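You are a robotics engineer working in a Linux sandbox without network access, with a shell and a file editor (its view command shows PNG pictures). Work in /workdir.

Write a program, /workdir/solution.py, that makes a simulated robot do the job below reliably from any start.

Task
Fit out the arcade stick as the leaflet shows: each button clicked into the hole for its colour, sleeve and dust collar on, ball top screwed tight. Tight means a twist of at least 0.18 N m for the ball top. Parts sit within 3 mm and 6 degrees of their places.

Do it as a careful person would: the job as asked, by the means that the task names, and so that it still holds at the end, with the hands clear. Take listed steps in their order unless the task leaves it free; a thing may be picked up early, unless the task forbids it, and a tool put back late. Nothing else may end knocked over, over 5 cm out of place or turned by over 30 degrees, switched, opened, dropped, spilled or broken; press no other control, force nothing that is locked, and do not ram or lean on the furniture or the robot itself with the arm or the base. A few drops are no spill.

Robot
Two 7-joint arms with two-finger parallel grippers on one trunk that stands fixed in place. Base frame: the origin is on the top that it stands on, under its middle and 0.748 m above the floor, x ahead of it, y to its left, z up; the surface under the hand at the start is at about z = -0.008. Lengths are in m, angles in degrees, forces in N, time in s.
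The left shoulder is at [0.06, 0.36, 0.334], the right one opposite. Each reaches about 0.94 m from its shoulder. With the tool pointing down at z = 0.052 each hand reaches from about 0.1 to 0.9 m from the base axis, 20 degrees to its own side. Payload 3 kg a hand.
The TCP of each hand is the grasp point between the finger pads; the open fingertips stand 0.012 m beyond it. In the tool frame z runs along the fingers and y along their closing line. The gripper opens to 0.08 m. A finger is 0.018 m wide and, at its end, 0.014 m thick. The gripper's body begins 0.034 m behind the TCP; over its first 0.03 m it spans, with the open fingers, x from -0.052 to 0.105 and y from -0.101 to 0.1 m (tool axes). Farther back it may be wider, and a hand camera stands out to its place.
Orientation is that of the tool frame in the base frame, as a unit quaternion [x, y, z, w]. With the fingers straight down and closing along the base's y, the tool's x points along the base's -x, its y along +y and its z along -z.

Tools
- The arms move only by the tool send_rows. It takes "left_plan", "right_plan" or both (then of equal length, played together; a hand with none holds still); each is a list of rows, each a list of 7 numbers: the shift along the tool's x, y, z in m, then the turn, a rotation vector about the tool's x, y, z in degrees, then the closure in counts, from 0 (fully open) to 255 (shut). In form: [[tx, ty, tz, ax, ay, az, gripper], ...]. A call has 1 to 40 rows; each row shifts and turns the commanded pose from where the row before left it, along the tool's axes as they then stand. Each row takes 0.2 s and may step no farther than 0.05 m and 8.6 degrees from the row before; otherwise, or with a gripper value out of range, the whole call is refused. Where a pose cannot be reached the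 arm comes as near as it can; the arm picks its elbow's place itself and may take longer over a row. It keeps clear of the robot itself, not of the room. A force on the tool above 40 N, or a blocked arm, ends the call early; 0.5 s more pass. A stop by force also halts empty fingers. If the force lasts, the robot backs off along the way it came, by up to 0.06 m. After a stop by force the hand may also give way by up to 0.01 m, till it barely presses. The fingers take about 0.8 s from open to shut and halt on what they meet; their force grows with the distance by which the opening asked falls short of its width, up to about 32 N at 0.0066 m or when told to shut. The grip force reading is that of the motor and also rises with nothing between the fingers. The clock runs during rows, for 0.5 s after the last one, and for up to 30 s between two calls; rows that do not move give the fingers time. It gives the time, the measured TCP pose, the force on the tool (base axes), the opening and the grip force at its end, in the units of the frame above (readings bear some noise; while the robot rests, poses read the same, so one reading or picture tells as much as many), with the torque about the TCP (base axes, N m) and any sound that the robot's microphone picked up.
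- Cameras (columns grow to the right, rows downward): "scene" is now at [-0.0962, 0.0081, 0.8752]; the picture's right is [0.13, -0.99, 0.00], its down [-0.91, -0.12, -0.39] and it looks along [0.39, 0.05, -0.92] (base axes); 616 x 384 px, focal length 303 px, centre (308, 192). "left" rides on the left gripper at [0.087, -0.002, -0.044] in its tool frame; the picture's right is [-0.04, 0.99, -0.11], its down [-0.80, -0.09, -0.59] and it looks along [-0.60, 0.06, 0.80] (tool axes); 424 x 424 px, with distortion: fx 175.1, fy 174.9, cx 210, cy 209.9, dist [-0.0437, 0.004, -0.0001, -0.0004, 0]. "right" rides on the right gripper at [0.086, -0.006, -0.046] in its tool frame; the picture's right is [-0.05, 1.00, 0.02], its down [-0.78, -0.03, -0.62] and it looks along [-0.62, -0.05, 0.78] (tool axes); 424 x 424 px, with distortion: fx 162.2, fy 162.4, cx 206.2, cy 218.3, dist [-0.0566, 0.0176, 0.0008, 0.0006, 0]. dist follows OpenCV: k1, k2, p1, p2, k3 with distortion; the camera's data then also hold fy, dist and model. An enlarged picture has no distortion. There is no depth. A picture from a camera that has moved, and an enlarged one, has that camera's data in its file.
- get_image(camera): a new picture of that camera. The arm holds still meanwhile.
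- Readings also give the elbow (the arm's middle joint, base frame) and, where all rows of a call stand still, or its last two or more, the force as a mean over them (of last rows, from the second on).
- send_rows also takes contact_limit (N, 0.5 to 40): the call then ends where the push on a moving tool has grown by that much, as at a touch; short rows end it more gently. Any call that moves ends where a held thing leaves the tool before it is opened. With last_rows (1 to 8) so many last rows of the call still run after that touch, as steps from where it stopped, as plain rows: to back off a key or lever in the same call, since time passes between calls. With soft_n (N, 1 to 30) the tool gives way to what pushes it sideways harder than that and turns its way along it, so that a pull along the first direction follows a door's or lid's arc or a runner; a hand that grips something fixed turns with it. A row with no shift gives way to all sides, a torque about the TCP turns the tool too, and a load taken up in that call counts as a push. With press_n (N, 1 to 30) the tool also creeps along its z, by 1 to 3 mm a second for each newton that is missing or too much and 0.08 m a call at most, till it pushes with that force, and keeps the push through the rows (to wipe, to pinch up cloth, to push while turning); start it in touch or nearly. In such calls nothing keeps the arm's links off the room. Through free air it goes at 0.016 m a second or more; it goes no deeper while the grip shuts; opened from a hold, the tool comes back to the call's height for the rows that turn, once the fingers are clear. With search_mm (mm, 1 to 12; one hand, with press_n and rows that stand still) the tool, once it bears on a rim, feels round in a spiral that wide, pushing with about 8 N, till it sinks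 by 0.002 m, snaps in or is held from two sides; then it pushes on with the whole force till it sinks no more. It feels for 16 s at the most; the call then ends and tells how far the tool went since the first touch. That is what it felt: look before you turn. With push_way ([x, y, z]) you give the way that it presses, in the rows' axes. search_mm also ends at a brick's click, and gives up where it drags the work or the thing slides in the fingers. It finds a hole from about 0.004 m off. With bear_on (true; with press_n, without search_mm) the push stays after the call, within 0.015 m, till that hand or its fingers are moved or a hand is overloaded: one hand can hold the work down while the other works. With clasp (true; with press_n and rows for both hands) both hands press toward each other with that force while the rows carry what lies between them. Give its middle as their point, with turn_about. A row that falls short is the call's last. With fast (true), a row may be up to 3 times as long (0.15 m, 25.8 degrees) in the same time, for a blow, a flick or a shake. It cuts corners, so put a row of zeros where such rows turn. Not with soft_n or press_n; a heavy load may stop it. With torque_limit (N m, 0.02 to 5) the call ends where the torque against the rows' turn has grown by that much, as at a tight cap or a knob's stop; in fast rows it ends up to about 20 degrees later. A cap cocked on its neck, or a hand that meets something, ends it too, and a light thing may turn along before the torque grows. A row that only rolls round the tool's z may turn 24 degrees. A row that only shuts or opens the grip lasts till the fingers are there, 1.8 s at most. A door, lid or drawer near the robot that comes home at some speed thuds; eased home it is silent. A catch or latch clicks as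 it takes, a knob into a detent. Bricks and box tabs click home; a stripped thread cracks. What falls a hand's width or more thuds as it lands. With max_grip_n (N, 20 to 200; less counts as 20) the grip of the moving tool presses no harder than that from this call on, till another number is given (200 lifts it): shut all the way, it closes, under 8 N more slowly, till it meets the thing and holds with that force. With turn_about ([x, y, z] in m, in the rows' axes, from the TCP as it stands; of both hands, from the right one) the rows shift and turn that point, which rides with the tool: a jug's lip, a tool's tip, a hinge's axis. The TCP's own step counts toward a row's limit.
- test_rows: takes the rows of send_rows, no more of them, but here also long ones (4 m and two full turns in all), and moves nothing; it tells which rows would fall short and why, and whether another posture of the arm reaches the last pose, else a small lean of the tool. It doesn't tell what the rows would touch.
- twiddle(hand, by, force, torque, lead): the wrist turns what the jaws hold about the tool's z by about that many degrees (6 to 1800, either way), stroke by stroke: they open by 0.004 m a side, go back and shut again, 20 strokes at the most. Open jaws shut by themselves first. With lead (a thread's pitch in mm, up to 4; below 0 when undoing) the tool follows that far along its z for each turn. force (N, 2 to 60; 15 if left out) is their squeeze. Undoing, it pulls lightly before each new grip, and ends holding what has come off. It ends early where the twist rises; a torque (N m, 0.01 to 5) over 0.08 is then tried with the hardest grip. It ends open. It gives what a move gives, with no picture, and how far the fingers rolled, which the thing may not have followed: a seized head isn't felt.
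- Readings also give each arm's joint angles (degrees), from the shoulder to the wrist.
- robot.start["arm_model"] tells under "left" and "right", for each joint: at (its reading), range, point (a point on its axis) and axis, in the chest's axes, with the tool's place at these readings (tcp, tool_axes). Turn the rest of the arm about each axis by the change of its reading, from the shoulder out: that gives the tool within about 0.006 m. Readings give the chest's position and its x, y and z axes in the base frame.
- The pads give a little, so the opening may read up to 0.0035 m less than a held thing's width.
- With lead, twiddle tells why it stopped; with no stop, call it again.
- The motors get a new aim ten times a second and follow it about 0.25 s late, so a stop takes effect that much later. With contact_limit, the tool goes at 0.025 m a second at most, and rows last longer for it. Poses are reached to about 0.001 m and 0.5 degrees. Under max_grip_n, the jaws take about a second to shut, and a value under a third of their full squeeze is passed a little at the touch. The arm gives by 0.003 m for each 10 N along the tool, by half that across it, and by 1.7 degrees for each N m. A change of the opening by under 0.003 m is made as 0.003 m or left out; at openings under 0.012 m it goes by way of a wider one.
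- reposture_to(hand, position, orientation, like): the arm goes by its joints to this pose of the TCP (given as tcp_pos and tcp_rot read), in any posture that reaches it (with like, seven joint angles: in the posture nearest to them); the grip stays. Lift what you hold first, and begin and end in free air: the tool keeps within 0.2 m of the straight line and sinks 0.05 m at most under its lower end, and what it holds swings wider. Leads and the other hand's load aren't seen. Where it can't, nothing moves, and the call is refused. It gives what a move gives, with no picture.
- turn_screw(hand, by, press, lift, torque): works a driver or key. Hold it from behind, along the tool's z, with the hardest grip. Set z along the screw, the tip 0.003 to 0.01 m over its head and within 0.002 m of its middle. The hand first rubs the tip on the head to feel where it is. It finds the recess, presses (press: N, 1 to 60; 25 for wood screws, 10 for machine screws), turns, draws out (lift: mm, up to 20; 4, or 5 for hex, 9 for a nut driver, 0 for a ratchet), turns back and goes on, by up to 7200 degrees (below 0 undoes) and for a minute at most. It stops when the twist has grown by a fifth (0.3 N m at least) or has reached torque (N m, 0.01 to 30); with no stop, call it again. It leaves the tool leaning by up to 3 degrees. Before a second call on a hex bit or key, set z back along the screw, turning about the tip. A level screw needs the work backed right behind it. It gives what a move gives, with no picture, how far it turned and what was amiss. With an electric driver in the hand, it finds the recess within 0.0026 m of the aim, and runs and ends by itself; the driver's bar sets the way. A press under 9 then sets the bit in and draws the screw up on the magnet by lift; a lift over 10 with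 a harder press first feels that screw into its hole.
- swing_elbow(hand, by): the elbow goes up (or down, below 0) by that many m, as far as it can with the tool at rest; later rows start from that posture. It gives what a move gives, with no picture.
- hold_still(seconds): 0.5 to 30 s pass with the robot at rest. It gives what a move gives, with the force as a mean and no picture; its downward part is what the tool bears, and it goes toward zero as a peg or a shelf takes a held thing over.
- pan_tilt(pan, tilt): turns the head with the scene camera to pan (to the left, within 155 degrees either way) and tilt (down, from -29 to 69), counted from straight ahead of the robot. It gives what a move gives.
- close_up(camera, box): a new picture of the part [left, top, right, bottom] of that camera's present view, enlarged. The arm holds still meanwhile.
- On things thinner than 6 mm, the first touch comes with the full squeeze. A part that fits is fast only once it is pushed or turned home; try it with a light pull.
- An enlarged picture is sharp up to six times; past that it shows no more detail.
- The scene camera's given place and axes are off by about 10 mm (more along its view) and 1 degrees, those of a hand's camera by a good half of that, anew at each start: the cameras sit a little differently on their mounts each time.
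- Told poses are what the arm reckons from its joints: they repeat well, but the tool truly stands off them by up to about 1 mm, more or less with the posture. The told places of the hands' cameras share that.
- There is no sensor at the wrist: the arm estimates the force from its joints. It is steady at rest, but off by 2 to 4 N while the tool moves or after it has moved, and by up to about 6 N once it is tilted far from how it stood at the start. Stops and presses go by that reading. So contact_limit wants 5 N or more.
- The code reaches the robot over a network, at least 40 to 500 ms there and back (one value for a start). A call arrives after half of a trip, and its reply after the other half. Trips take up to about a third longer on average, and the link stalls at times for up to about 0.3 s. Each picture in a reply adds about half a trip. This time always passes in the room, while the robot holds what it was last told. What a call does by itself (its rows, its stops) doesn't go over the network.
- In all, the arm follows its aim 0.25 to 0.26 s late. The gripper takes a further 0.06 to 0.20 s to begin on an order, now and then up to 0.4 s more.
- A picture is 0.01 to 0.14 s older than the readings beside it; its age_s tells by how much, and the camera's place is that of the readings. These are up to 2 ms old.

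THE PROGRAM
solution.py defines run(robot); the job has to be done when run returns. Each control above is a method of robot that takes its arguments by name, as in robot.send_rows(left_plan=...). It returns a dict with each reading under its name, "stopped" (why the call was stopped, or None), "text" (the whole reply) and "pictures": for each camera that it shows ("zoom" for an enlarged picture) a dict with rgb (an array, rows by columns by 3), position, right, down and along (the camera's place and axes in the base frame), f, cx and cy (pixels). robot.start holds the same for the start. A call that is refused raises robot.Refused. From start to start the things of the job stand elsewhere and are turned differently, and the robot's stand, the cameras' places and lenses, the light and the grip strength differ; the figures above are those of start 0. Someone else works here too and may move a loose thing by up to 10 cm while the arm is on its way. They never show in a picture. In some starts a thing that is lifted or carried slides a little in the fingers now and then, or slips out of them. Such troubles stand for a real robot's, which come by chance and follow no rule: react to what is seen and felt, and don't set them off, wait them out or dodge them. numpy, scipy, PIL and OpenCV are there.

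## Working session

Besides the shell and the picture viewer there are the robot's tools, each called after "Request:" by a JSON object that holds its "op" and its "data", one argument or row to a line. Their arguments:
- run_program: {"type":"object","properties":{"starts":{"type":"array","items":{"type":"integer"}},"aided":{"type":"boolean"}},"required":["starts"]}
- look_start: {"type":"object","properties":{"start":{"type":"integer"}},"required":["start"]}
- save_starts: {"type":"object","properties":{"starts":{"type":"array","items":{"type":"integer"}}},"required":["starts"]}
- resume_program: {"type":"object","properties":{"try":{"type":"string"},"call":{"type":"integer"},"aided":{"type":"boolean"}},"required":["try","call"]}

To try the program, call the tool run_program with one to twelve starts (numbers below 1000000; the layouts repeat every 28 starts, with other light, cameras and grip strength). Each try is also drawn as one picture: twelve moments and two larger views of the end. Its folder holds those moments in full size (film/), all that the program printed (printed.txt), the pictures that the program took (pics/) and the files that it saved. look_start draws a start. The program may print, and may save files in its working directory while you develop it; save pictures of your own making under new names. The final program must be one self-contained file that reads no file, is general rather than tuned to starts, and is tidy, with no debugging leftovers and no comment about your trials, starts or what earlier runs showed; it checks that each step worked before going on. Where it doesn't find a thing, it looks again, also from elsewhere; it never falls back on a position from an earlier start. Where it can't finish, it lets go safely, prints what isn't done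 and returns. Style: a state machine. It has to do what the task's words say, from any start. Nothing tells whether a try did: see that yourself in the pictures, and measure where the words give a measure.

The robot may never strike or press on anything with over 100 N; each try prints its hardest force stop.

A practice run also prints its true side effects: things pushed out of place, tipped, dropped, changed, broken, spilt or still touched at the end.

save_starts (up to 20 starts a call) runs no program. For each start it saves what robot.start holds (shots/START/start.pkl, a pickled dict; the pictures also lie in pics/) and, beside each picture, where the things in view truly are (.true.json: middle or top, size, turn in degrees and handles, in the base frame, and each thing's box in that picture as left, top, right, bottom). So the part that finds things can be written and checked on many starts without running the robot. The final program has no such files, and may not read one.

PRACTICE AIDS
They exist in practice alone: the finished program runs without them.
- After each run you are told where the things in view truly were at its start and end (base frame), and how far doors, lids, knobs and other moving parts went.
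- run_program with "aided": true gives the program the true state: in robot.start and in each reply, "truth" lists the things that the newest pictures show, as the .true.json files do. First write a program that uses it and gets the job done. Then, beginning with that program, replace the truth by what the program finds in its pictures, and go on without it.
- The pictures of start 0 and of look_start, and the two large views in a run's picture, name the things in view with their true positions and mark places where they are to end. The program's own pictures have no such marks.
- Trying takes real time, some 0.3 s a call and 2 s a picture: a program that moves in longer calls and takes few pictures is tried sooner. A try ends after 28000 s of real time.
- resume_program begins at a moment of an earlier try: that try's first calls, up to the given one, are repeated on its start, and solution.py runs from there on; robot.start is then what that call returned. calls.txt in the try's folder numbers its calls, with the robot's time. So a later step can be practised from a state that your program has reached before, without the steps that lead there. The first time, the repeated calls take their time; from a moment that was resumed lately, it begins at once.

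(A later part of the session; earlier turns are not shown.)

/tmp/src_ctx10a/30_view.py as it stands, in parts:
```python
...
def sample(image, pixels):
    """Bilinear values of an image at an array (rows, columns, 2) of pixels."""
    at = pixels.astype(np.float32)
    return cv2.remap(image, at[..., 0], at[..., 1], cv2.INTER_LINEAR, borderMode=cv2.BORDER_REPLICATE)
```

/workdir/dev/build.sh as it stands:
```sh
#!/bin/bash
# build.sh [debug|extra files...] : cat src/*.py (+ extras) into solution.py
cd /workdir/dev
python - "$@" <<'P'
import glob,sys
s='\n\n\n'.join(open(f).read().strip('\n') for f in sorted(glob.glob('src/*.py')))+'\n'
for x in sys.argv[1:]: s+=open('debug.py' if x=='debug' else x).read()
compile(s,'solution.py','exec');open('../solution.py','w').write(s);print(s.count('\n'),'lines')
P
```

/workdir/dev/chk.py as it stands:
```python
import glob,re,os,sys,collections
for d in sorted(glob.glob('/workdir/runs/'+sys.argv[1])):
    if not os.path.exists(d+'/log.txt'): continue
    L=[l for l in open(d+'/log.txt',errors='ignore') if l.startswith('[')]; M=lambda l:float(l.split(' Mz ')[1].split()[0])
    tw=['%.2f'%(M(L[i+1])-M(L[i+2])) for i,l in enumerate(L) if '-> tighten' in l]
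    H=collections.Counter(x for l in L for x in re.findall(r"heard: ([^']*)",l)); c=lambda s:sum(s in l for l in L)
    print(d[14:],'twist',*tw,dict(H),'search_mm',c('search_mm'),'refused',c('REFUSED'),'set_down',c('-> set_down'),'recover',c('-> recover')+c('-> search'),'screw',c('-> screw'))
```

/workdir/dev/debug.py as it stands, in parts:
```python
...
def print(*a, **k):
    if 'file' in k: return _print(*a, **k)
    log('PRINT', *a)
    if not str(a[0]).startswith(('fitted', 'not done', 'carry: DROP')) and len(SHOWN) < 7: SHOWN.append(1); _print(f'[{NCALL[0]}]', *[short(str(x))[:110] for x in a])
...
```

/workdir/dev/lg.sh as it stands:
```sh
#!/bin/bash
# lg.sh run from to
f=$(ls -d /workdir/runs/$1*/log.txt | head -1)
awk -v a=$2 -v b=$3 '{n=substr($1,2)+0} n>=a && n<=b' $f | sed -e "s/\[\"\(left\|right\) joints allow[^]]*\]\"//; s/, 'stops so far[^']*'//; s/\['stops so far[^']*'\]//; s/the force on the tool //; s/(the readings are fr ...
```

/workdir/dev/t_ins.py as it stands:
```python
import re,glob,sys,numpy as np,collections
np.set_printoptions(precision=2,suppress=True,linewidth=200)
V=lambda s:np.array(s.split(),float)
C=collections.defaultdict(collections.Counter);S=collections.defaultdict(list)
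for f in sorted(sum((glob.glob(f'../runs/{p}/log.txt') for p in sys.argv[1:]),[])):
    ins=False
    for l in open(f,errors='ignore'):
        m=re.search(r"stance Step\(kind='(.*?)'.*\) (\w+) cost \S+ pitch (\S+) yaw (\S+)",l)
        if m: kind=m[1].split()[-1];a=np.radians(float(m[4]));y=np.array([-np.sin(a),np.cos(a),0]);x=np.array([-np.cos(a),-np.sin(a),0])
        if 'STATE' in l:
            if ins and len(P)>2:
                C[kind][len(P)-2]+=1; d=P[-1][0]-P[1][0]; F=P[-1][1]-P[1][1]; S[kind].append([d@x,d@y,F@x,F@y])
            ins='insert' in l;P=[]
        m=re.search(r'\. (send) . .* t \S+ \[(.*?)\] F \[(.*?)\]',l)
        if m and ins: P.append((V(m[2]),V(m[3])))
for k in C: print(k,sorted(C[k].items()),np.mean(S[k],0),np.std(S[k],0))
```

```bash
cd /workdir/dev; ./lg.sh 052_start439567 490 520 260 | grep -v "repo "; python chk.py '052*'; grep -n "STATE -> carry" ../runs/049_start77862/log.txt | tail -2; grep "STATE -> carry\|hasn't" ../runs/049_start925412/log.txt | tail -4; grep -c REFUSED ../runs/049_start925412/log.txt
```

```text
[490] STATE -> insert cpu 1.0
[490] stance Step(kind='ball top', hole=None) left cost 5.7 pitch 10 yaw -10 [138.2 571.7 101.2]
[491] fit <genexpr> case s 0.73 moved [-0.4 -0.1 0. ] 0.00
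[491] fit <genexpr> case s 0.73 moved [-0.4 -0.1 0. ] 0.00
[492] fit check_grip ball top [137.8 571.4 127.1] tilt 0.2 s 1.00 err [-0.2 0.4 0.1] truetilt 0 moved [ 0.1 0.1 -0.1]
[492] fit check_grip ball top [137.6 571.5 127.2] tilt 0.8 s 1.00 err [-0.4 0.5 0.2] truetilt 0 moved [ 0.4 0.1 -0.1]
[493] . send l 5 {'contact_limit': 10} t 860.0 [138. 571.5 106.1] F [ 0.1 -1.1 -1.3] Mz 0.05 op 0.0348 
[494] fit check_grip ball top [137.9 571.4 104.2] tilt 0.3 s 1.00 err [-0.1 0.4 0.2] truetilt 0 moved [ 0.2 -0.3 -0.3]
[494] fit check_grip ball top [137.6 571.4 104.4] tilt 0.6 s 1.00 err [-0.4 0.4 0.4] truetilt 0 moved [ 0.5 -0.4 -0.4]
[495] . send l 1 {'contact_limit': 10} t 861.6 [137.8 571. 103.1] F [-1.5 -1. -1.4] Mz 0.08 op 0.0348 
[496] . send l 5 {'contact_limit': 6} t 863.5 [137.6 571.2 100.6] F [-1.1 -0.9 1.1] Mz 0.0 op 0.0348 row 5 : changed by as much as was asked 
[496] STATE -> catch_thread cpu 0.1
[497] . send l 1 t 864.6 [137.6 571.2 100.6] F [-1.7 -0.8 -1.3] Mz 0.04 op 0.0348 
[498] . send l 5 {'torque_limit': 0.3} t 866.5 [137.9 571.7 100.5] F [-0.8 -0.2 2.5] Mz -0.04 op 0.0348 
[499] . send l 1 t 867.6 [137.8 571.4 100.5] F [-0.3 0.6 -1.7] Mz -0.02 op 0.0348 
[500] . send l 4 t 869.3 [138.2 571.4 103.2] F [-0.6 0.1 -2.8] Mz -0.07 op 0.0348 
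[501] . send l 4 t 871.0 [138.1 571.6 100.6] F [-0.2 -0.2 0.6] Mz -0.03 op 0.0348 
[502] . send l 3 {'press_n': 6, 'search_mm': 3} t 882.5 [138.4 569.8 100. ] F [-1.8 0.9 -1.5] Mz -0.07 op 0.0348 row 3 : it sank and bears again, or is held from two sides ['the left tool went since the first touch: [0.0003, -0.0018, -0.0006]']
[503] . send l 3 t 884.2 [138.6 570.3 100. ] F [-0.2 0.3 1.6] Mz 0.0 op 0.0348 
[504] . send l 6 {'torque_limit': 0.3} t 886.4 [138.4 570.2 99.8] F [-0.9 1.2 4.5] Mz 0.04 op 0.0348 
[505] . send l 1 t 887.5 [138.4 570.2 99.8] F [-0.2 4.3 -1.5] Mz 0.03 op 0.0348 
[506] . send l 4 t 889.2 [138.3 569.8 99.8] F [ 1.3 3.9 -15.7] Mz 0.01 op 0.0348 
[507] . send l 4 t 890.9 [138.3 569.8 99.8] F [-0.4 1. -1.4] Mz -0.01 op 0.0348 
[508] . send l 2 t 892.4 [138.3 569.8 99.8] F [-0.6 0.7 -1.8] Mz 0.0 op 0.0426 
[509] . send l 7 t 894.7 [137.7 571.7 129.3] F [-1.6 1. -2.9] Mz -0.06 op 0.0426 
[509] STATE -> screw cpu 0.1
[515] . send l 2 t 909.1 [138.3 571.6 148.9] F [-3.1 0.5 -3.2] Mz 0.3 op 0.0456 
[516] fit <genexpr> case s 0.98 moved [ 0.1 -0.6 -0.1] 0.33
[516] fit <genexpr> case s 0.98 moved [ 0.1 -0.6 -0.1] 0.33
[517] . send l 1 t 910.9 [138.3 570.6 148.8] F [-2.9 0.8 -3.6] Mz 0.29 op 0.0456 
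[518] . send l 13 {'contact_limit': 6} t 914.5 [138.4 570.6 99.9] F [-2.3 -0.1 -1.7] Mz 0.28 op 0.0456 
[518] STATE -> stroke cpu 2.7
[519] . send l 10 t 917.4 [138.3 570.6 100.2] F [-0.2 -0.5 -1.7] Mz 0.06 op 0.0456 
[520] . send l 2 t 919.3 [137.9 570.2 100.1] F [-1.2 -2.7 -1.2] Mz -0.01 op 0.0339 
052_start439567 twist 0.03 0.02 0.54 {} search_mm 1 refused 0 set_down 0 recover 0 screw 1
632:[501] STATE -> carry cpu 0.0
736:[582] STATE -> carry cpu 0.0
[472] STATE -> carry cpu 0.0
[482] STATE -> carry cpu 0.0
[500] PRINT catch_thread: the thread hasn't caught
[572] STATE -> carry cpu 0.0
0
```

```bash
cd /workdir/dev; ./build.sh debug
python -c "
import random
random.seed(1010)
L=[17,19,20,21]+random.sample([l for l in range(28) if l not in (17,19,20,21)],8)
print([28*random.randrange(100,35000)+l for l in L],L)"
```

```text
2286 lines
[304377, 264339, 804236, 377741, 198937, 938471, 930195, 656338, 496274, 270969, 722030, 879140] [17, 19, 20, 21, 25, 23, 7, 18, 2, 13, 22, 24]
```

Request:
{"op": "run_program", "data": {
  "starts": [304377,264339,804236,377741,198937,938471,930195,656338,496274,270969,722030,879140],
  "aided": true
}}

```text
start 304377: the program ran to its end; ended at 775 s after 528 calls; force stops 0; side effects: none; picture: runs/053_start304377/film.png
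truly, at the start (base frame, m): arcade stick case middle [0.284, 0.143, 0.032], turned -95.0 degrees; dust collar middle [0.298, -0.103, -0.003], turned 140.0 degrees; blue arcade button middle [0.326, 0.344, 0.004], turned -31.0 degrees; green arcade button middle [0.406, 0.289, 0.004], turned -98.0 degrees; yellow arcade button middle [0.465, -0.125, 0.004], turned -164.0 degrees; red arcade button middle [0.465, 0.002, 0.004], turned -69.0 degrees; yellow arcade button middle [0.167, 0.165, 0.004], turned -24.0 degrees; red arcade button middle [0.079, 0.201, 0.004], turned -60.0 degrees; blue arcade button middle [0.295, -0.227, 0.004], turned 123.0 degrees; green arcade button middle [0.368, -0.114, 0.004], turned 172.0 degrees; ball top middle [0.422, 0.191, 0.007], turned -156.0 degrees; arcade stick leaflet middle [0.618, 0.216, 0.117], turned -90.0 degrees; dust filter middle [0.422, -0.273, -0.005], turned -102.0 degrees; white fan middle [0.427, -0.369, -0.001], turned -94.0 degrees
truly, at the end (base frame, m): arcade stick case middle [0.284, 0.143, 0.032], turned -95.0 degrees; shaft sleeve middle [0.291, 0.227, 0.052], turned 77.0 degrees; dust collar middle [0.29, 0.226, 0.045], turned 149.0 degrees; blue arcade button middle [0.302, 0.143, 0.034], turned -38.0 degrees; green arcade button middle [0.312, 0.105, 0.034], turned -78.0 degrees; yellow arcade button middle [0.308, 0.066, 0.034], turned 149.0 degrees; red arcade button middle [0.295, 0.031, 0.034], turned -67.0 degrees; yellow arcade button middle [0.262, 0.151, 0.034], turned -61.0 degrees; red arcade button middle [0.272, 0.113, 0.034], turned 29.0 degrees; blue arcade button middle [0.268, 0.074, 0.034], turned 52.0 degrees; green arcade button middle [0.255, 0.039, 0.034], turned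 -167.0 degrees; ball top middle [0.291, 0.227, 0.08], turned 108.0 degrees
truly, parts that move: second window sash turns from 0 (shut) to 80 (open) degrees: 0 at the start, 0 to 0 on the way, 0 at the end
left [] real 731 s cpu 54

start 264339: the program ran to its end; ended at 1019 s after 569 calls; force stops 0; side effects: none; picture: runs/053_start264339/film.png
truly, at the start (base frame, m): arcade stick case middle [0.292, 0.152, 0.04], turned -94.0 degrees; dust collar middle [0.468, 0.145, 0.005], turned 118.0 degrees; red arcade button middle [0.137, 0.089, 0.013], turned -131.0 degrees; blue arcade button middle [0.214, 0.338, 0.013], turned -158.0 degrees; green arcade button middle [0.14, -0.19, 0.013], turned -35.0 degrees; yellow arcade button middle [0.134, 0.163, 0.013], turned -167.0 degrees; green arcade button middle [0.256, 0.418, 0.013], turned 157.0 degrees; yellow arcade button middle [0.439, -0.056, 0.013], turned 24.0 degrees; red arcade button middle [0.083, 0.222, 0.013], turned 132.0 degrees; blue arcade button middle [0.216, -0.101, 0.013], turned 152.0 degrees; ball top middle [0.298, -0.095, 0.015], turned -73.0 degrees; arcade stick leaflet middle [0.577, 0.406, 0.13], turned -85.0 degrees; dust filter middle [0.408, -0.187, 0.003], turned -131.0 degrees
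truly, at the end (base frame, m): arcade stick case middle [0.291, 0.152, 0.04], turned -93.0 degrees; shaft sleeve middle [0.297, 0.237, 0.06], turned -39.0 degrees; dust collar middle [0.297, 0.237, 0.053], turned 118.0 degrees; red arcade button middle [0.31, 0.153, 0.043], turned 173.0 degrees; blue arcade button middle [0.265, 0.047, 0.043], turned -138.0 degrees; green arcade button middle [0.318, 0.076, 0.043], turned -149.0 degrees; yellow arcade button middle [0.28, 0.122, 0.043], turned 132.0 degrees; green arcade button middle [0.27, 0.16, 0.043], turned 160.0 degrees; yellow arcade button middle [0.305, 0.04, 0.043], turned 28.0 degrees; red arcade button middle [0.277, 0.083, 0.043], turned 166.0 degrees; blue arcade button middle [0.32, 0.114, 0.043], turned -172.0 degrees; ball top middle [0.296, 0.237, 0.088], turned -66.0 degrees; second window handle middle [0.79, -0.011, 0.536], turned to 0.0 degrees (shut 0.0, open 90.0)
truly, parts that move: second window handle turns from 0 (shut) to 90 (open) degrees: 0 at the start, 0 to 0 on the way, 0 at the end
left [] real 844 s cpu 68

start 804236: the program ran to its end; ended at 934 s after 538 calls; force stops 0; side effects: none; picture: runs/053_start804236/film.png
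truly, at the start (base frame, m): arcade stick case middle [0.307, 0.068, 0.038], turned -87.0 degrees; dust collar middle [0.487, 0.052, 0.003], turned -132.0 degrees; red arcade button middle [0.485, 0.301, 0.011], turned -140.0 degrees; yellow arcade button middle [0.44, -0.153, 0.011], turned -176.0 degrees; green arcade button middle [0.425, 0.198, 0.011], turned 163.0 degrees; blue arcade button middle [0.474, -0.023, 0.011], turned 73.0 degrees; green arcade button middle [0.395, -0.131, 0.011], turned -3.0 degrees; blue arcade button middle [0.236, 0.252, 0.011], turned 102.0 degrees; red arcade button middle [0.078, -0.139, 0.011], turned -170.0 degrees; yellow arcade button middle [0.125, 0.14, 0.011], turned 140.0 degrees; ball top middle [0.149, -0.044, 0.013], turned -125.0 degrees; dust filter middle [0.438, -0.247, 0.001], turned -108.0 degrees; arcade stick leaflet middle [0.638, 0.17, 0.124], turned -87.0 degrees; dust filter middle [0.348, -0.259, 0.001], turned -92.0 degrees; white fan middle [0.428, -0.349, 0.005], turned -77.0 degrees; speed knob middle [0.478, -0.399, 0.006], turned 126.0 degrees
truly, at the end (base frame, m): arcade stick case middle [0.306, 0.068, 0.038], turned -87.0 degrees; shaft sleeve middle [0.302, 0.153, 0.058], turned 98.0 degrees; dust collar middle [0.302, 0.153, 0.051], turned -131.0 degrees; red arcade button middle [0.324, 0.071, 0.041], turned -55.0 degrees; yellow arcade button middle [0.339, 0.034, 0.041], turned 136.0 degrees; green arcade button middle [0.341, -0.005, 0.041], turned -136.0 degrees; blue arcade button middle [0.332, -0.042, 0.041], turned 73.0 degrees; green arcade button middle [0.284, 0.073, 0.041], turned 2.0 degrees; blue arcade button middle [0.298, 0.037, 0.041], turned 61.0 degrees;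 red arcade button middle [0.3, -0.002, 0.041], turned -51.0 degrees; yellow arcade button middle [0.291, -0.039, 0.041], turned 161.0 degrees; ball top middle [0.302, 0.153, 0.086], turned 163.0 degrees
left [] real 811 s cpu 54

start 377741: the program ran to its end; ended at 728 s after 520 calls; force stops 0; side effects: none; picture: runs/053_start377741/film.png
truly, at the start (base frame, m): arcade stick case middle [0.376, 0.083, 0.033], turned -171.0 degrees; shaft sleeve middle [0.151, -0.069, 0.005], turned 124.0 degrees; dust collar middle [0.083, -0.084, -0.003], turned -57.0 degrees; blue arcade button middle [0.201, 0.277, 0.005], turned 99.0 degrees; green arcade button middle [0.584, -0.195, 0.005], turned -153.0 degrees; yellow arcade button middle [0.356, -0.187, 0.005], turned -172.0 degrees; red arcade button middle [0.245, 0.187, 0.005], turned 68.0 degrees; yellow arcade button middle [0.382, -0.08, 0.005], turned -45.0 degrees; red arcade button middle [0.157, -0.238, 0.005], turned -110.0 degrees; blue arcade button middle [0.364, 0.249, 0.005], turned 176.0 degrees; green arcade button middle [0.475, -0.058, 0.005], turned -27.0 degrees; ball top middle [0.132, 0.203, 0.008], turned 54.0 degrees; arcade stick leaflet middle [0.634, 0.156, 0.12], turned -89.0 degrees; dust filter middle [0.432, -0.257, -0.004], turned -44.0 degrees; dust filter middle [0.351, -0.256, -0.004], turned -100.0 degrees
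truly, at the end (base frame, m): arcade stick case middle [0.376, 0.083, 0.033], turned -171.0 degrees; shaft sleeve middle [0.461, 0.096, 0.054], turned 124.0 degrees; dust collar middle [0.461, 0.096, 0.046], turned -57.0 degrees; blue arcade button middle [0.305, 0.081, 0.036], turned 90.0 degrees; green arcade button middle [0.345, 0.046, 0.036], turned -93.0 degrees; yellow arcade button middle [0.379, 0.106, 0.036], turned 157.0 degrees; red arcade button middle [0.268, 0.045, 0.036], turned 72.0 degrees; yellow arcade button middle [0.306, 0.04, 0.036], turned 36.0 degrees; red arcade button middle [0.343, 0.087, 0.036], turned 154.0 degrees; blue arcade button middle [0.381, 0.064, 0.036], turned -104.0 degrees; green arcade button middle [0.266, 0.086, 0.036], turned -12.0 degrees; ball top middle [0.461, 0.096, 0.082], turned 133.0 degrees
left [] real 682 s cpu 53

start 198937: the program ran to its end; ended at 1009 s after 593 calls; force stops 0; side effects: none; picture: runs/053_start198937/film.png
truly, at the start (base frame, m): arcade stick case middle [0.287, 0.102, 0.034], turned -91.0 degrees; dust collar middle [0.446, 0.19, -0.002], turned 108.0 degrees; yellow arcade button middle [0.283, -0.183, 0.006], turned -65.0 degrees; green arcade button middle [0.427, -0.008, 0.006], turned -1.0 degrees; red arcade button middle [0.448, 0.115, 0.006], turned 66.0 degrees; blue arcade button middle [0.479, -0.106, 0.006], turned -20.0 degrees; red arcade button middle [0.339, 0.349, 0.006], turned -144.0 degrees; blue arcade button middle [0.129, 0.106, 0.006], turned -28.0 degrees; yellow arcade button middle [0.09, 0.021, 0.006], turned -127.0 degrees; green arcade button middle [0.354, -0.164, 0.006], turned -54.0 degrees; ball top middle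 [0.166, 0.235, 0.009], turned -9.0 degrees; arcade stick leaflet middle [0.593, 0.206, 0.117], turned -89.0 degrees; white fan middle [0.422, -0.327, 0.0], turned -109.0 degrees; dust filter middle [0.394, -0.246, -0.003], turned -68.0 degrees; speed knob middle [0.433, -0.401, 0.001], turned 49.0 degrees; cooling stand leaflet middle [0.597, -0.567, 0.117], turned -91.0 degrees
truly, at the end (base frame, m): arcade stick case middle [0.279, 0.164, 0.034], turned -91.0 degrees; shaft sleeve middle [0.281, 0.25, 0.055], turned 121.0 degrees; dust collar middle [0.282, 0.25, 0.048], turned 121.0 degrees; yellow arcade button middle [0.298, 0.165, 0.037], turned -34.0 degrees; green arcade button middle [0.31, 0.126, 0.037], turned 79.0 degrees; red arcade button middle [0.309, 0.087, 0.037], turned 106.0 degrees; blue arcade button middle [0.297, 0.05, 0.037], turned -20.0 degrees; red arcade button middle [0.256, 0.171, 0.037], turned -94.0 degrees; blue arcade button middle [0.268, 0.132, 0.037], turned -3.0 degrees; yellow arcade button middle [0.268, 0.093, 0.037], turned -157.0 degrees; green arcade button middle [0.256, 0.055, 0.037], turned -1.0 degrees; ball top middle [0.281, 0.25, 0.084], turned 8.0 degrees; second window handle middle [0.785, -0.068, 0.529], turned to 0.0 degrees (shut 0.0, open 90.0)
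truly, parts that move: second window sash turns from 0 (shut) to 80 (open) degrees: 0 at the start, 0 to 0 on the way, 0 at the end; second window handle turns from 0 (shut) to 90 (open) degrees: 0 at the start, 0 to 0 on the way, 0 at the end
[62] calibrate: the views of the case don't agree
left [] real 882 s cpu 70

start 938471: the program ran to its end; ended at 1687 s after 926 calls; force stops 0; side effects: none; picture: runs/053_start938471/film.png
truly, at the start (base frame, m): arcade stick case middle [0.231, 0.572, 0.038], turned 1.0 degrees; dust collar middle [0.489, 0.419, 0.0], turned -33.0 degrees; green arcade button middle [0.115, 0.115, 0.008], turned -94.0 degrees; red arcade button middle [0.485, 0.247, 0.008], turned 2.0 degrees; yellow arcade button middle [0.339, 0.233, 0.008], turned 173.0 degrees; blue arcade button middle [0.456, 0.059, 0.008], turned -104.0 degrees; yellow arcade button middle [0.354, 0.032, 0.008], turned 2.0 degrees; blue arcade button middle [0.417, 0.357, 0.008], turned 36.0 degrees; green arcade button middle [0.492, 0.578, 0.008], turned -54.0 degrees; red arcade button middle [0.246, 0.262, 0.008], turned -172.0 degrees; ball top middle [0.432, 0.298, 0.011], turned -108.0 degrees; second window handle middle [0.81, 0.074, 0.53], turned to 0.0 degrees (shut 0.0, open 90.0); arcade stick leaflet middle [0.663, 0.399, 0.124], turned -95.0 degrees; dust filter middle [0.406, -0.067, -0.002], turned -112.0 degrees; dust filter middle [0.324, -0.047, -0.002], turned -119.0 degrees; white fan middle [0.415, -0.166, 0.001], turned -48.0 degrees
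truly, at the end (base frame, m): arcade stick case middle [0.231, 0.572, 0.038], turned 1.0 degrees; dust collar middle [0.138, 0.571, 0.052], turned -43.0 degrees; green arcade button middle [0.306, 0.563, 0.041], turned -80.0 degrees; red arcade button middle [0.269, 0.606, 0.041], turned -3.0 degrees; yellow arcade button middle [0.224, 0.548, 0.041], turned -121.0 degrees; blue arcade button middle [0.351, 0.595, 0.041], turned -102.0 degrees; yellow arcade button middle [0.311, 0.607, 0.041], turned -77.0 degrees; blue arcade button middle [0.264, 0.562, 0.041], turned 110.0 degrees; green arcade button middle [0.229, 0.592, 0.041], turned -10.0 degrees; red arcade button middle [0.346, 0.551, 0.041], turned -163.0 degrees; ball top middle [0.38, 0.1, 0.011], turned 26.0 degrees; second window handle middle [0.81, 0.074, 0.53], turned to 0.0 degrees (shut 0.0, open 90.0)
truly, parts that move: second window handle turns from 0 (shut) to 90 (open) degrees: 0 at the start, 0 to 0 on the way, 0 at the end; second window sash turns from 0 (shut) to 80 (open) degrees: 0 at the start, 0 to 0 on the way, 0 at the end
[215] grasp: the fingers didn't get the red button
[484] insert: the case isn't where it was
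[491] insert: the case isn't where it was
[498] insert: the case isn't where it was
[576] insert: the case isn't where it was
[583] insert: the case isn't where it was
[590] insert: the case isn't where it was
left Step(kind='ball top', hole=None) real 1289 s cpu 172

start 930195: the program ran to its end; ended at 846 s after 577 calls; force stops 0; side effects: none; picture: runs/053_start930195/film.png
truly, at the start (base frame, m): arcade stick case middle [0.345, 0.166, 0.039], turned -91.0 degrees; dust collar middle [0.478, 0.007, 0.0], turned 149.0 degrees; red arcade button middle [0.505, 0.084, 0.009], turned -161.0 degrees; yellow arcade button middle [0.541, -0.009, 0.009], turned -4.0 degrees; green arcade button middle [0.496, -0.073, 0.009], turned 105.0 degrees; blue arcade button middle [0.49, 0.268, 0.009], turned -124.0 degrees; green arcade button middle [0.512, 0.172, 0.009], turned -12.0 degrees; blue arcade button middle [0.305, -0.043, 0.009], turned -74.0 degrees; red arcade button middle [0.206, -0.08, 0.009], turned 144.0 degrees; yellow arcade button middle [0.159, 0.148, 0.009], turned -145.0 degrees; ball top middle [0.181, 0.068, 0.011], turned -33.0 degrees; arcade stick leaflet middle [0.671, 0.25, 0.117], turned -98.0 degrees; second window handle middle [0.806, -0.09, 0.53], turned to 0.0 degrees (shut 0.0, open 90.0); dust filter middle [0.396, -0.218, -0.002], turned -89.0 degrees; dust filter middle [0.31, -0.219, -0.002], turned -105.0 degrees; white fan middle [0.423, -0.324, 0.002], turned -63.0 degrees
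truly, at the end (base frame, m): arcade stick case middle [0.345, 0.166, 0.039], turned -91.0 degrees; shaft sleeve middle [0.348, 0.261, 0.061], turned -168.0 degrees; dust collar middle [0.347, 0.262, 0.054], turned 154.0 degrees; red arcade button middle [0.366, 0.168, 0.042], turned -83.0 degrees; yellow arcade button middle [0.379, 0.126, 0.042], turned 58.0 degrees; green arcade button middle [0.378, 0.083, 0.042], turned 99.0 degrees; blue arcade button middle [0.365, 0.042, 0.042], turned -125.0 degrees; green arcade button middle [0.321, 0.174, 0.042], turned -36.0 degrees; blue arcade button middle [0.334, 0.132, 0.042], turned -124.0 degrees; red arcade button middle [0.333, 0.089, 0.042], turned 81.0 degrees; yellow arcade button middle [0.32, 0.048, 0.042], turned -126.0 degrees; ball top middle [0.347, 0.261, 0.093], turned -72.0 degrees
truly, parts that move: second window handle turns from 0 (shut) to 90 (open) degrees: 0 at the start, 0 to 0 on the way, 0 at the end
[442] insert: the sleeve has slid in the fingers
left [] real 779 s cpu 69

start 656338: the program ran to its end; ended at 1006 s after 648 calls; force stops 0; side effects: none; picture: runs/053_start656338/film.png
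truly, at the start (base frame, m): arcade stick case middle [0.307, 0.049, 0.04], turned -92.0 degrees; dust collar middle [0.544, -0.07, 0.002], turned 46.0 degrees; red arcade button middle [0.403, -0.172, 0.01], turned 132.0 degrees; blue arcade button middle [0.258, 0.304, 0.01], turned -147.0 degrees; green arcade button middle [0.378, 0.258, 0.01], turned 50.0 degrees; yellow arcade button middle [0.279, -0.2, 0.01], turned -103.0 degrees; green arcade button middle [0.154, 0.04, 0.01], turned 175.0 degrees; yellow arcade button middle [0.349, -0.256, 0.01], turned -159.0 degrees; red arcade button middle [0.44, 0.063, 0.01], turned -6.0 degrees; blue arcade button middle [0.436, -0.095, 0.01], turned -54.0 degrees; ball top middle [0.099, 0.183, 0.013], turned 36.0 degrees; arcade stick leaflet middle [0.597, 0.224, 0.123], turned -92.0 degrees; white fan middle [0.446, -0.412, 0.004], turned -130.0 degrees; dust filter middle [0.42, -0.32, 0.0], turned -93.0 degrees; speed knob middle [0.484, -0.472, 0.005], turned 70.0 degrees; thumb nut middle [0.392, -0.455, 0.002], turned 110.0 degrees
truly, at the end (base frame, m): arcade stick case middle [0.307, 0.049, 0.04], turned -92.0 degrees; shaft sleeve middle [0.311, 0.141, 0.062], turned -6.0 degrees; dust collar middle [0.31, 0.141, 0.054], turned -151.0 degrees; red arcade button middle [0.293, -0.025, 0.043], turned 87.0 degrees; blue arcade button middle [0.28, -0.064, 0.043], turned -121.0 degrees; green arcade button middle [0.337, -0.032, 0.043], turned 23.0 degrees; yellow arcade button middle [0.295, 0.017, 0.043], turned 6.0 degrees; green arcade button middle [0.283, 0.058, 0.043], turned 121.0 degrees; yellow arcade button middle [0.324, -0.071, 0.043], turned -157.0 degrees; red arcade button middle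 [0.326, 0.051, 0.043], turned 82.0 degrees; blue arcade button middle [0.338, 0.01, 0.043], turned -135.0 degrees; ball top middle [0.31, 0.141, 0.092], turned 32.0 degrees
[485] carry: row 4 : the held thing left the tool
left [] real 875 s cpu 66

start 496274: the program ran to its end; ended at 905 s after 612 calls; force stops 0; side effects: none; picture: runs/053_start496274/film.png
truly, at the start (base frame, m): arcade stick case middle [0.26, 0.082, 0.035], turned 177.0 degrees; dust collar middle [0.386, -0.13, -0.001], turned 33.0 degrees; red arcade button middle [0.503, -0.131, 0.007], turned -146.0 degrees; blue arcade button middle [0.133, -0.162, 0.007], turned -117.0 degrees; green arcade button middle [0.078, -0.209, 0.007], turned -130.0 degrees; yellow arcade button middle [0.235, 0.264, 0.007], turned -14.0 degrees; green arcade button middle [0.325, -0.064, 0.007], turned -40.0 degrees; yellow arcade button middle [0.154, 0.223, 0.007], turned 166.0 degrees; red arcade button middle [0.334, -0.172, 0.007], turned -94.0 degrees; blue arcade button middle [0.32, -0.218, 0.007], turned -144.0 degrees; ball top middle [0.432, 0.319, 0.01], turned 98.0 degrees; arcade stick leaflet middle [0.576, 0.177, 0.118], turned -93.0 degrees; second window sash middle [0.818, -0.267, 0.743], turned to 0.0 degrees (shut 0.0, open 80.0)
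truly, at the end (base frame, m): arcade stick case middle [0.26, 0.082, 0.035], turned 177.0 degrees; shaft sleeve middle [0.347, 0.076, 0.056], turned -37.0 degrees; dust collar middle [0.348, 0.076, 0.049], turned 35.0 degrees; red arcade button middle [0.26, 0.062, 0.038], turned -91.0 degrees; blue arcade button middle [0.151, 0.109, 0.038], turned -121.0 degrees; green arcade button middle [0.181, 0.054, 0.038], turned 119.0 degrees; yellow arcade button middle [0.143, 0.068, 0.038], turned -43.0 degrees; green arcade button middle [0.268, 0.104, 0.038], turned -81.0 degrees; yellow arcade button middle [0.228, 0.094, 0.038], turned 41.0 degrees; red arcade button middle [0.188, 0.096, 0.038], turned -20.0 degrees; blue arcade button middle [0.221, 0.052, 0.038], turned 143.0 degrees; ball top middle [0.348, 0.076, 0.085], turned -71.0 degrees; second window handle middle [0.745, -0.163, 0.53], turned to 0.0 degrees (shut 0.0, open 90.0); second window sash middle [0.818, -0.267, 0.743], turned to 0.0 degrees (shut 0.0, open 80.0)
truly, parts that move: second window sash turns from 0 (shut) to 80 (open) degrees: 0 at the start, 0 to 0 on the way, 0 at the end; second window handle turns from 0 (shut) to 90 (open) degrees: 0 at the start, 0 to 0 on the way, 0 at the end
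[83] insert: the yellow button has slid in the fingers
[137] insert: the green button has slid in the fingers
[221] grasp: the fingers didn't get the red button
left [] real 837 s cpu 67

start 270969: the program ran to its end; ended at 786 s after 523 calls; force stops 0; side effects: none; picture: runs/053_start270969/film.png
truly, at the start (base frame, m): arcade stick case middle [0.224, 0.05, 0.034], turned 100.0 degrees; dust collar middle [0.453, -0.182, -0.003], turned -153.0 degrees; red arcade button middle [0.315, 0.342, 0.005], turned -26.0 degrees; blue arcade button middle [0.518, -0.219, 0.005], turned -126.0 degrees; green arcade button middle [0.429, 0.2, 0.005], turned -95.0 degrees; yellow arcade button middle [0.285, 0.266, 0.005], turned 91.0 degrees; green arcade button middle [0.326, -0.225, 0.005], turned -42.0 degrees; yellow arcade button middle [0.39, -0.033, 0.005], turned -39.0 degrees; red arcade button middle [0.39, -0.225, 0.005], turned -29.0 degrees; blue arcade button middle [0.263, -0.168, 0.005], turned 105.0 degrees; ball top middle [0.42, 0.053, 0.008], turned 167.0 degrees; arcade stick leaflet middle [0.622, 0.14, 0.119], turned -90.0 degrees
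truly, at the end (base frame, m): arcade stick case middle [0.223, 0.05, 0.034], turned 99.0 degrees; shaft sleeve middle [0.238, -0.038, 0.054], turned -52.0 degrees; dust collar middle [0.238, -0.038, 0.047], turned -158.0 degrees; red arcade button middle [0.205, 0.045, 0.036], turned -6.0 degrees; blue arcade button middle [0.186, 0.081, 0.036], turned -20.0 degrees; green arcade button middle [0.179, 0.121, 0.036], turned -153.0 degrees; yellow arcade button middle [0.228, 0.083, 0.036], turned 38.0 degrees; green arcade button middle [0.247, 0.047, 0.036], turned -6.0 degrees; yellow arcade button middle [0.184, 0.161, 0.036], turned -36.0 degrees; red arcade button middle [0.221, 0.123, 0.036], turned -7.0 degrees; blue arcade button middle [0.226, 0.163, 0.036], turned 167.0 degrees; ball top middle [0.238, -0.037, 0.084], turned 153.0 degrees; second window handle middle [0.775, -0.177, 0.528], turned to 0.0 degrees (shut 0.0, open 90.0); second window sash middle [0.841, -0.286, 0.741], turned to 0.0 degrees (shut 0.0, open 80.0)
truly, parts that move: second window sash turns from 0 (shut) to 80 (open) degrees: 0 at the start, 0 to 0 on the way, 0 at the end; second window handle turns from 0 (shut) to 90 (open) degrees: 0 at the start, 0 to 0 on the way, 0 at the end
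left [] real 704 s cpu 49

start 722030: the program ran to its end; ended at 861 s after 545 calls; force stops 0; side effects: none; picture: runs/053_start722030/film.png
truly, at the start (base frame, m): arcade stick case middle [0.252, 0.085, 0.035], turned -36.0 degrees; shaft sleeve middle [0.454, -0.27, 0.007], turned -1.0 degrees; dust collar middle [0.133, -0.263, 0.0], turned 83.0 degrees; red arcade button middle [0.386, 0.228, 0.008], turned -115.0 degrees; blue arcade button middle [0.228, -0.176, 0.008], turned 25.0 degrees; green arcade button middle [0.073, 0.176, 0.008], turned -74.0 degrees; yellow arcade button middle [0.49, -0.128, 0.008], turned -133.0 degrees; green arcade button middle [0.228, -0.247, 0.008], turned -137.0 degrees; yellow arcade button middle [0.363, 0.301, 0.008], turned -106.0 degrees; red arcade button middle [0.304, -0.25, 0.008], turned 4.0 degrees; blue arcade button middle [0.446, -0.065, 0.008], turned 81.0 degrees; ball top middle [0.44, -0.001, 0.011], turned 95.0 degrees; arcade stick leaflet middle [0.6, 0.166, 0.119], turned -99.0 degrees; dust filter middle [0.364, -0.349, -0.001], turned -84.0 degrees; white fan middle [0.376, -0.43, 0.003], turned -84.0 degrees; speed knob middle [0.42, -0.505, 0.004], turned 87.0 degrees
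truly, at the end (base frame, m): arcade stick case middle [0.251, 0.085, 0.035], turned -37.0 degrees; shaft sleeve middle [0.184, 0.135, 0.054], turned 4.0 degrees; dust collar middle [0.183, 0.135, 0.048], turned -57.0 degrees; red arcade button middle [0.26, 0.101, 0.037], turned -55.0 degrees; blue arcade button middle [0.323, 0.007, 0.037], turned -20.0 degrees; green arcade button middle [0.328, 0.066, 0.037], turned -59.0 degrees; yellow arcade button middle [0.351, 0.036, 0.037], turned -128.0 degrees; green arcade button middle [0.233, 0.072, 0.037], turned 180.0 degrees; yellow arcade button middle [0.27, 0.059, 0.037], turned 131.0 degrees; red arcade button middle [0.3, 0.037, 0.037], turned 137.0 degrees; blue arcade button middle [0.297, 0.089, 0.037], turned 146.0 degrees; ball top middle [0.184, 0.135, 0.082], turned -105.0 degrees; second window handle middle [0.773, -0.216, 0.532], turned to 0.0 degrees (shut 0.0, open 90.0); second window sash middle [0.833, -0.328, 0.745], turned to 0.0 degrees (shut 0.0, open 80.0)
truly, parts that move: second window sash turns from 0 (shut) to 80 (open) degrees: 0 at the start, 0 to 0 on the way, 0 at the end; second window handle turns from 0 (shut) to 90 (open) degrees: 0 at the start, 0 to 0 on the way, 0 at the end
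left [] real 793 s cpu 68

start 879140: the program ran to its end; ended at 752 s after 532 calls; force stops 0; side effects: none; picture: runs/053_start879140/film.png
truly, at the start (base frame, m): arcade stick case middle [0.328, 0.083, 0.033], turned -93.0 degrees; dust collar middle [0.516, -0.161, -0.001], turned -18.0 degrees; blue arcade button middle [0.29, 0.429, 0.007], turned -145.0 degrees; yellow arcade button middle [0.364, -0.151, 0.007], turned -143.0 degrees; red arcade button middle [0.339, 0.298, 0.007], turned 34.0 degrees; green arcade button middle [0.449, 0.211, 0.007], turned 2.0 degrees; red arcade button middle [0.073, -0.141, 0.007], turned -17.0 degrees; green arcade button middle [0.155, 0.002, 0.007], turned 171.0 degrees; blue arcade button middle [0.295, -0.149, 0.007], turned 61.0 degrees; yellow arcade button middle [0.463, 0.107, 0.007], turned 107.0 degrees; ball top middle [0.414, -0.206, 0.009], turned 138.0 degrees; arcade stick leaflet middle [0.612, 0.093, 0.123], turned -91.0 degrees
truly, at the end (base frame, m): arcade stick case middle [0.327, 0.083, 0.033], turned -93.0 degrees; shaft sleeve middle [0.332, 0.165, 0.053], turned 130.0 degrees; dust collar middle [0.331, 0.166, 0.046], turned -14.0 degrees; blue arcade button middle [0.314, 0.015, 0.036], turned -38.0 degrees; yellow arcade button middle [0.302, -0.02, 0.036], turned -109.0 degrees; red arcade button middle [0.354, 0.008, 0.036], turned 33.0 degrees; green arcade button middle [0.342, -0.027, 0.036], turned 3.0 degrees; red arcade button middle [0.306, 0.09, 0.036], turned -1.0 degrees; green arcade button middle [0.316, 0.053, 0.036], turned 168.0 degrees; blue arcade button middle [0.345, 0.084, 0.036], turned 115.0 degrees; yellow arcade button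 middle [0.356, 0.046, 0.036], turned -172.0 degrees; ball top middle [0.332, 0.166, 0.081], turned 38.0 degrees
left [] real 709 s cpu 58
```

```bash
cd /workdir/dev; grep -E "PRINT|stance|case s" ../runs/053_start938471/log.txt | awk -F'[][]' '$2>440' | cut -c1-140 | head -60; echo; grep -E "PRINT|ADJUST|touch|force|stopp" ../runs/053_start198937/log.txt | head -4 | cut -c1-420
```

```text
[453]   stance Step(kind='collar', hole=None) left cost 8.7 pitch 10 yaw -10 [138.3 571.9  64.4]
[454]   fit <genexpr> case s 0.68 moved [ 0.1 -0.1 -0. ] 0.08
[454]   fit <genexpr> case s 0.68 moved [ 0.1 -0.1 -0. ] 0.08
[462] PRINT fitted: collar
[463]   stance Step(kind='ball top', hole=None) left cost 7.5 pitch 10 yaw -15 [431.8 297.9  13.3]
[482]   stance Step(kind='ball top', hole=None) left cost 5.7 pitch 10 yaw -10 [138.  571.7 101.5]
[483]   fit <genexpr> case s 0.00 moved [0. 0. 0.] 0.00
[483]   fit <genexpr> case s 0.00 moved [0. 0. 0.] 0.00
[484] PRINT insert: the case isn't where it was
[489]   stance Step(kind='ball top', hole=None) left cost 5.4 pitch 10 yaw -10 [138.2 571.6 101.4]
[490]   fit <genexpr> case s 0.00 moved [0. 0. 0.] 0.00
[490]   fit <genexpr> case s 0.00 moved [0. 0. 0.] 0.00
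[491] PRINT insert: the case isn't where it was
[496]   stance Step(kind='ball top', hole=None) left cost 5.4 pitch 10 yaw -10 [138.4 571.6 101.4]
[497]   fit <genexpr> case s 0.00 moved [0. 0. 0.] 0.00
[497]   fit <genexpr> case s 0.00 moved [0. 0. 0.] 0.00
[498] PRINT insert: the case isn't where it was
[556] PRINT inspected ['ball top [379.4 100.5  10.3] tilt 0.0 s 1.00 err [ 0.4 -0.5 -0.7] truetilt 0']
[557]   stance Step(kind='ball top', hole=None) left cost 7.2 pitch 10 yaw -30 [379.4 100.5  13.1]
[574]   stance Step(kind='ball top', hole=None) left cost 5.8 pitch 10 yaw -10 [138.  571.3 101. ]
[575]   fit <genexpr> case s 0.00 moved [0. 0. 0.] 0.00
[575]   fit <genexpr> case s 0.00 moved [0. 0. 0.] 0.00
[576] PRINT insert: the case isn't where it was
[581]   stance Step(kind='ball top', hole=None) left cost 5.4 pitch 10 yaw -10 [138.2 571.5 101.1]
[582]   fit <genexpr> case s 0.00 moved [0. 0. 0.] 0.00
[582]   fit <genexpr> case s 0.00 moved [0. 0. 0.] 0.00
[583] PRINT insert: the case isn't where it was
[588]   stance Step(kind='ball top', hole=None) left cost 5.4 pitch 10 yaw -10 [138.2 571.5 101.1]
[589]   fit <genexpr> case s 0.00 moved [0. 0. 0.] 0.00
[589]   fit <genexpr> case s 0.00 moved [0. 0. 0.] 0.00
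[590] PRINT insert: the case isn't where it was
[648] PRINT inspected ['ball top [380.7  99.8  10.4] tilt 0.0 s 1.00 err [ 0.7 -0.2 -0.6] truetilt 0']
[649]   stance Step(kind='ball top', hole=None) left cost 7.2 pitch 10 yaw -30 [380.7  99.8  13.1]
[666]   stance Step(kind='ball top', hole=None) left cost 5.9 pitch 10 yaw -10 [138.8 571.8 101.1]
[667]   fit <genexpr> case s 0.00 moved [0. 0. 0.] 0.00
[667]   fit <genexpr> case s 0.00 moved [0. 0. 0.] 0.00
[668] PRINT insert: the case isn't where it was
[673]   stance Step(kind='ball top', hole=None) left cost 5.5 pitch 10 yaw -10 [138.8 571.6 101.2]
[674]   fit <genexpr> case s 0.00 moved [0. 0. 0.] 0.00
[674]   fit <genexpr> case s 0.00 moved [0. 0. 0.] 0.00
[675] PRINT insert: the case isn't where it was
[680]   stance Step(kind='ball top', hole=None) left cost 5.5 pitch 10 yaw -10 [138.7 571.6 101.2]
[681]   fit <genexpr> case s 0.00 moved [0. 0. 0.] 0.00
[681]   fit <genexpr> case s 0.00 moved [0. 0. 0.] 0.00
[682] PRINT insert: the case isn't where it was
[739] PRINT inspected ['ball top [380.  100.7  10.3] tilt 0.0 s 1.00 err [ 0.  -0.3 -0.7] truetilt 0']
[740]   stance Step(kind='ball top', hole=None) left cost 7.2 pitch 10 yaw -30 [380.  100.7  13.1]
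[757]   stance Step(kind='ball top', hole=None) left cost 5.8 pitch 10 yaw -10 [138.3 570.9 100.5]
[758]   fit <genexpr> case s 0.00 moved [0. 0. 0.] 0.00
[758]   fit <genexpr> case s 0.00 moved [0. 0. 0.] 0.00
[759] PRINT insert: the case isn't where it was
[764]   stance Step(kind='ball top', hole=None) left cost 5.4 pitch 10 yaw -10 [138.4 571.3 100.9]
[765]   fit <genexpr> case s 0.00 moved [0. 0. 0.] 0.00
[765]   fit <genexpr> case s 0.00 moved [0. 0. 0.] 0.00
[766] PRINT insert: the case isn't where it was
[771]   stance Step(kind='ball top', hole=None) left cost 5.4 pitch 10 yaw -10 [138.4 571.3 101. ]
[772]   fit <genexpr> case s 0.00 moved [0. 0. 0.] 0.00
[772]   fit <genexpr> case s 0.00 moved [0. 0. 0.] 0.00
[773] PRINT insert: the case isn't where it was
[831] PRINT inspected ['ball top [380.   99.8  10.3] tilt 0.0 s 1.00 err [-0.  -0.2 -0.7] truetilt 0']

[62] ADJUST [('s', 1.0), ('l', 1.0), ('l', 0.99), ('l', 0.88), ('l', 0.99), ('l', 1.0), ('l', 1.0), ('l', 0.92), ('r', 1.0), ('r', 1.0), ('r', 0.96), ('r', 0.95), ('r', 0.95), ('r', 0.99), ('r', 0.82)] rms 23.28 k 0.9876 [287.  103.4  40.3] ([0.28, 0.163, 0.034], [0.286, 0.174, 0.083], [-0.007, 0.076]) table -9.1 {'left': (array([-4.3, -0.7, -8. ]), array([-0. ,  0.2, -0.4])), 'right': (array([-5. ,  2.4,  6.4]), arr
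[62] PRINT calibrate: the views of the case don't agree
[120] ADJUST [('s', 1.0), ('l', 1.0), ('l', 0.99), ('l', 0.87), ('l', 0.99), ('l', 1.0), ('l', 1.0), ('l', 0.94), ('r', 1.0), ('r', 1.0), ('r', 0.93), ('r', 0.96), ('r', 0.96), ('r', 0.99), ('r', 0.83)] rms 0.42 k 0.9803 [280.8 163.9  41.1] ([0.28, 0.163, 0.034], [0.286, 0.174, 0.083], [-0.007, 0.076]) table -7.9 {'left': (array([-3.6, -0.4, -7.1]), array([-0. ,  0.1, -0.4])), 'right': (array([ 2.7, -1. ,  7.2]), arr
[159] PRINT fitted: blue button
```

```bash
cd /workdir/dev; sed -n 1,110p src/55_find.py
```

```text
# ---------------------------------------------------------------- finding things

WORK_AREA = np.array([(-0.12, -0.48), (0.85, 0.85)])
SURE = 0.7
CASE_SLACK = (0.003, 0.003, 0.0001, 0, 0, 0.5)

CARD_LEAN = 30.0
CARD_HEIGHT = 0.718
CARD_BALL = (0.2941, 0.1537)
CARD_BUTTONS = [(0.3576, 0.1682), (0.3866, 0.1783), (0.4162, 0.1782), (0.4443, 0.17),
                (0.3539, 0.1365), (0.3829, 0.1467), (0.4125, 0.1466), (0.4409, 0.1382)]


def score(body):
    return body.score


def around(point, radius):
    return np.array([point[:2] - radius, point[:2] + radius])


def colour_at(view, points):
    return np.median(sample(view.smooth, view.project(points)[None])[0], axis=0)


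def looks_at(view, points):
    """The looks that suit the colour at points: the nearest hue, and "dark" as well if that is faint."""
    rgb = colour_at(view, points)
    return [max(HUES, key=lambda look: likeness(rgb, look))] + ["dark"] * int(np.ptp(rgb) < 0.3 * (rgb.max() + 20))


class Map:
    """A view laid onto a level, one millimetre to the pixel."""

    def __init__(self, view, level, area=WORK_AREA):
        self.view, self.level, self.corner = view, level, area[0]
        x, y = np.meshgrid(*[np.arange(low, high, 0.001) for low, high in area.T])
        pixels = view.project(np.stack([x, y, np.full_like(x, level)], -1))
        self.seen = view.holds(pixels)
        self.rgb = sample(view.smooth, pixels)

    def pixels(self, points):
        return (points[..., :2] - self.corner) * 1000

    def points(self, pixels):
        return np.concatenate([self.corner + pixels / 1000, np.full_like(pixels[..., :1], self.level, float)], -1)

    def blobs(self, look, smallest, largest):
        """Middles of the patches of one look whose area is that of a disc between two diameters (mm)."""
        if look == "dark":
            grey = self.rgb.max(-1) + 4
            around = cv2.morphologyEx(grey, cv2.MORPH_CLOSE, np.ones((largest, largest), np.uint8))
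            masks = [grey < share * around for share in (0.3, 0.5, 0.75)]
        else:
            like = likeness(self.rgb, look)
            masks = [like > least for least in (1.5, 2.0, 1.1, 0.6)]
        middles = []
        for mask in masks:
            mask = cv2.morphologyEx((mask & self.seen).astype(np.uint8), cv2.MORPH_OPEN, np.ones((3, 3), np.uint8))
            _, _, stats, centres = cv2.connectedComponentsWithStats(mask)
            for (_, _, width, height, area), centre in zip(stats[1:], centres[1:]):
                compact = max(width, height) < 3 * np.sqrt(area)
                fresh = all(norm(centre - other) > 5 for other in middles)
                if smallest < np.sqrt(area * 4 / np.pi) < largest and compact and fresh:
                    middles.append(centre)
        return self.points(np.reshape(middles, (-1, 2)))

    def arcs(self, radius):
        """Middles of dark discs of a radius (mm), also where only a part of the rim stands out."""
        slopes = np.stack(np.gradient(np.log(self.rgb.max(-1) + 4))[::-1], -1)
        slopes *= (self.seen / np.maximum(norm(slopes), 0.15))[..., None]
        votes = np.mean([np.roll(slopes @ way > 0.93, -np.rint(radius * way).astype(int), (1, 0))
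                         for way in circle(1, 32)[:, :2].astype(np.float32)], axis=0)
        votes += 0.01 * cv2.blur(votes, (3, 3))
        return self.points(np.argwhere((votes > 0.33) & (votes == cv2.dilate(votes, np.ones((31, 31)))))[:, ::-1])


def find_case(top, fitted, hiders=()):
    """The case, from the pattern of its holes and of the buttons in them; None if it isn't seen."""
    spots = np.concatenate([top.blobs(look, 22, 42) for look in {"dark", *fitted.values()}]) @ [1, 1j, 0]
    holes, cases = HOLES @ [1, 1j, 0], []
    for (a, b), index in itertools.product(itertools.permutations(spots, 2), range(4)):
        turn = (b - a) / (holes[index + 4] - holes[index])
        if not 0.8 < abs(turn) < 1.25:
            continue
        line = turn, a - turn * holes[index]
        for tolerance in (0.009, 0.006):
            misses = np.abs(np.polyval(line, holes)[:, None] - spots)
            hit = misses.min(1) < tolerance
            if hit.sum() >= 4:
                line = np.polyfit(holes[hit], spots[misses.argmin(1)[hit]], 1)
        case = Case(np.array([line[1].real, line[1].imag, top.level]), spin(UP, np.angle(line[0])), abs(line[0]))
        case.fitted = fitted
        if hit.sum() >= 4 and all(norm(case.position - other.position) > 0.004 for _, other in cases):
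            cases.append((hit.sum() - 100 * misses.min(1)[hit].mean(), case))
    cases = [fit(top.view, case, (0.01, 0.01, 0.01, 1, 1, 3), (0.004, 0.003, 0.002, 0.001), hiders)
             for _, case in sorted(cases, key=lambda pair: -pair[0])[:3]]
    return max((case for case in cases if case.score > 0.4), key=score, default=None)


def find_leaflet(top):
    """The colours of the holes in the leaflet's view from above, and the card's foot, axes and width."""
    discs = np.concatenate([top.blobs(colour, 6, 15) for colour in COLOURS])
    pattern = np.array([CARD_BALL, *CARD_BUTTONS])

    def card(x):
        axes = spin(UP, x[2]) @ spin([0, 1, 0], np.radians(CARD_LEAN))
        return np.array([x[0], x[1], top.level]), axes, x[3]

    def printed(x):
```

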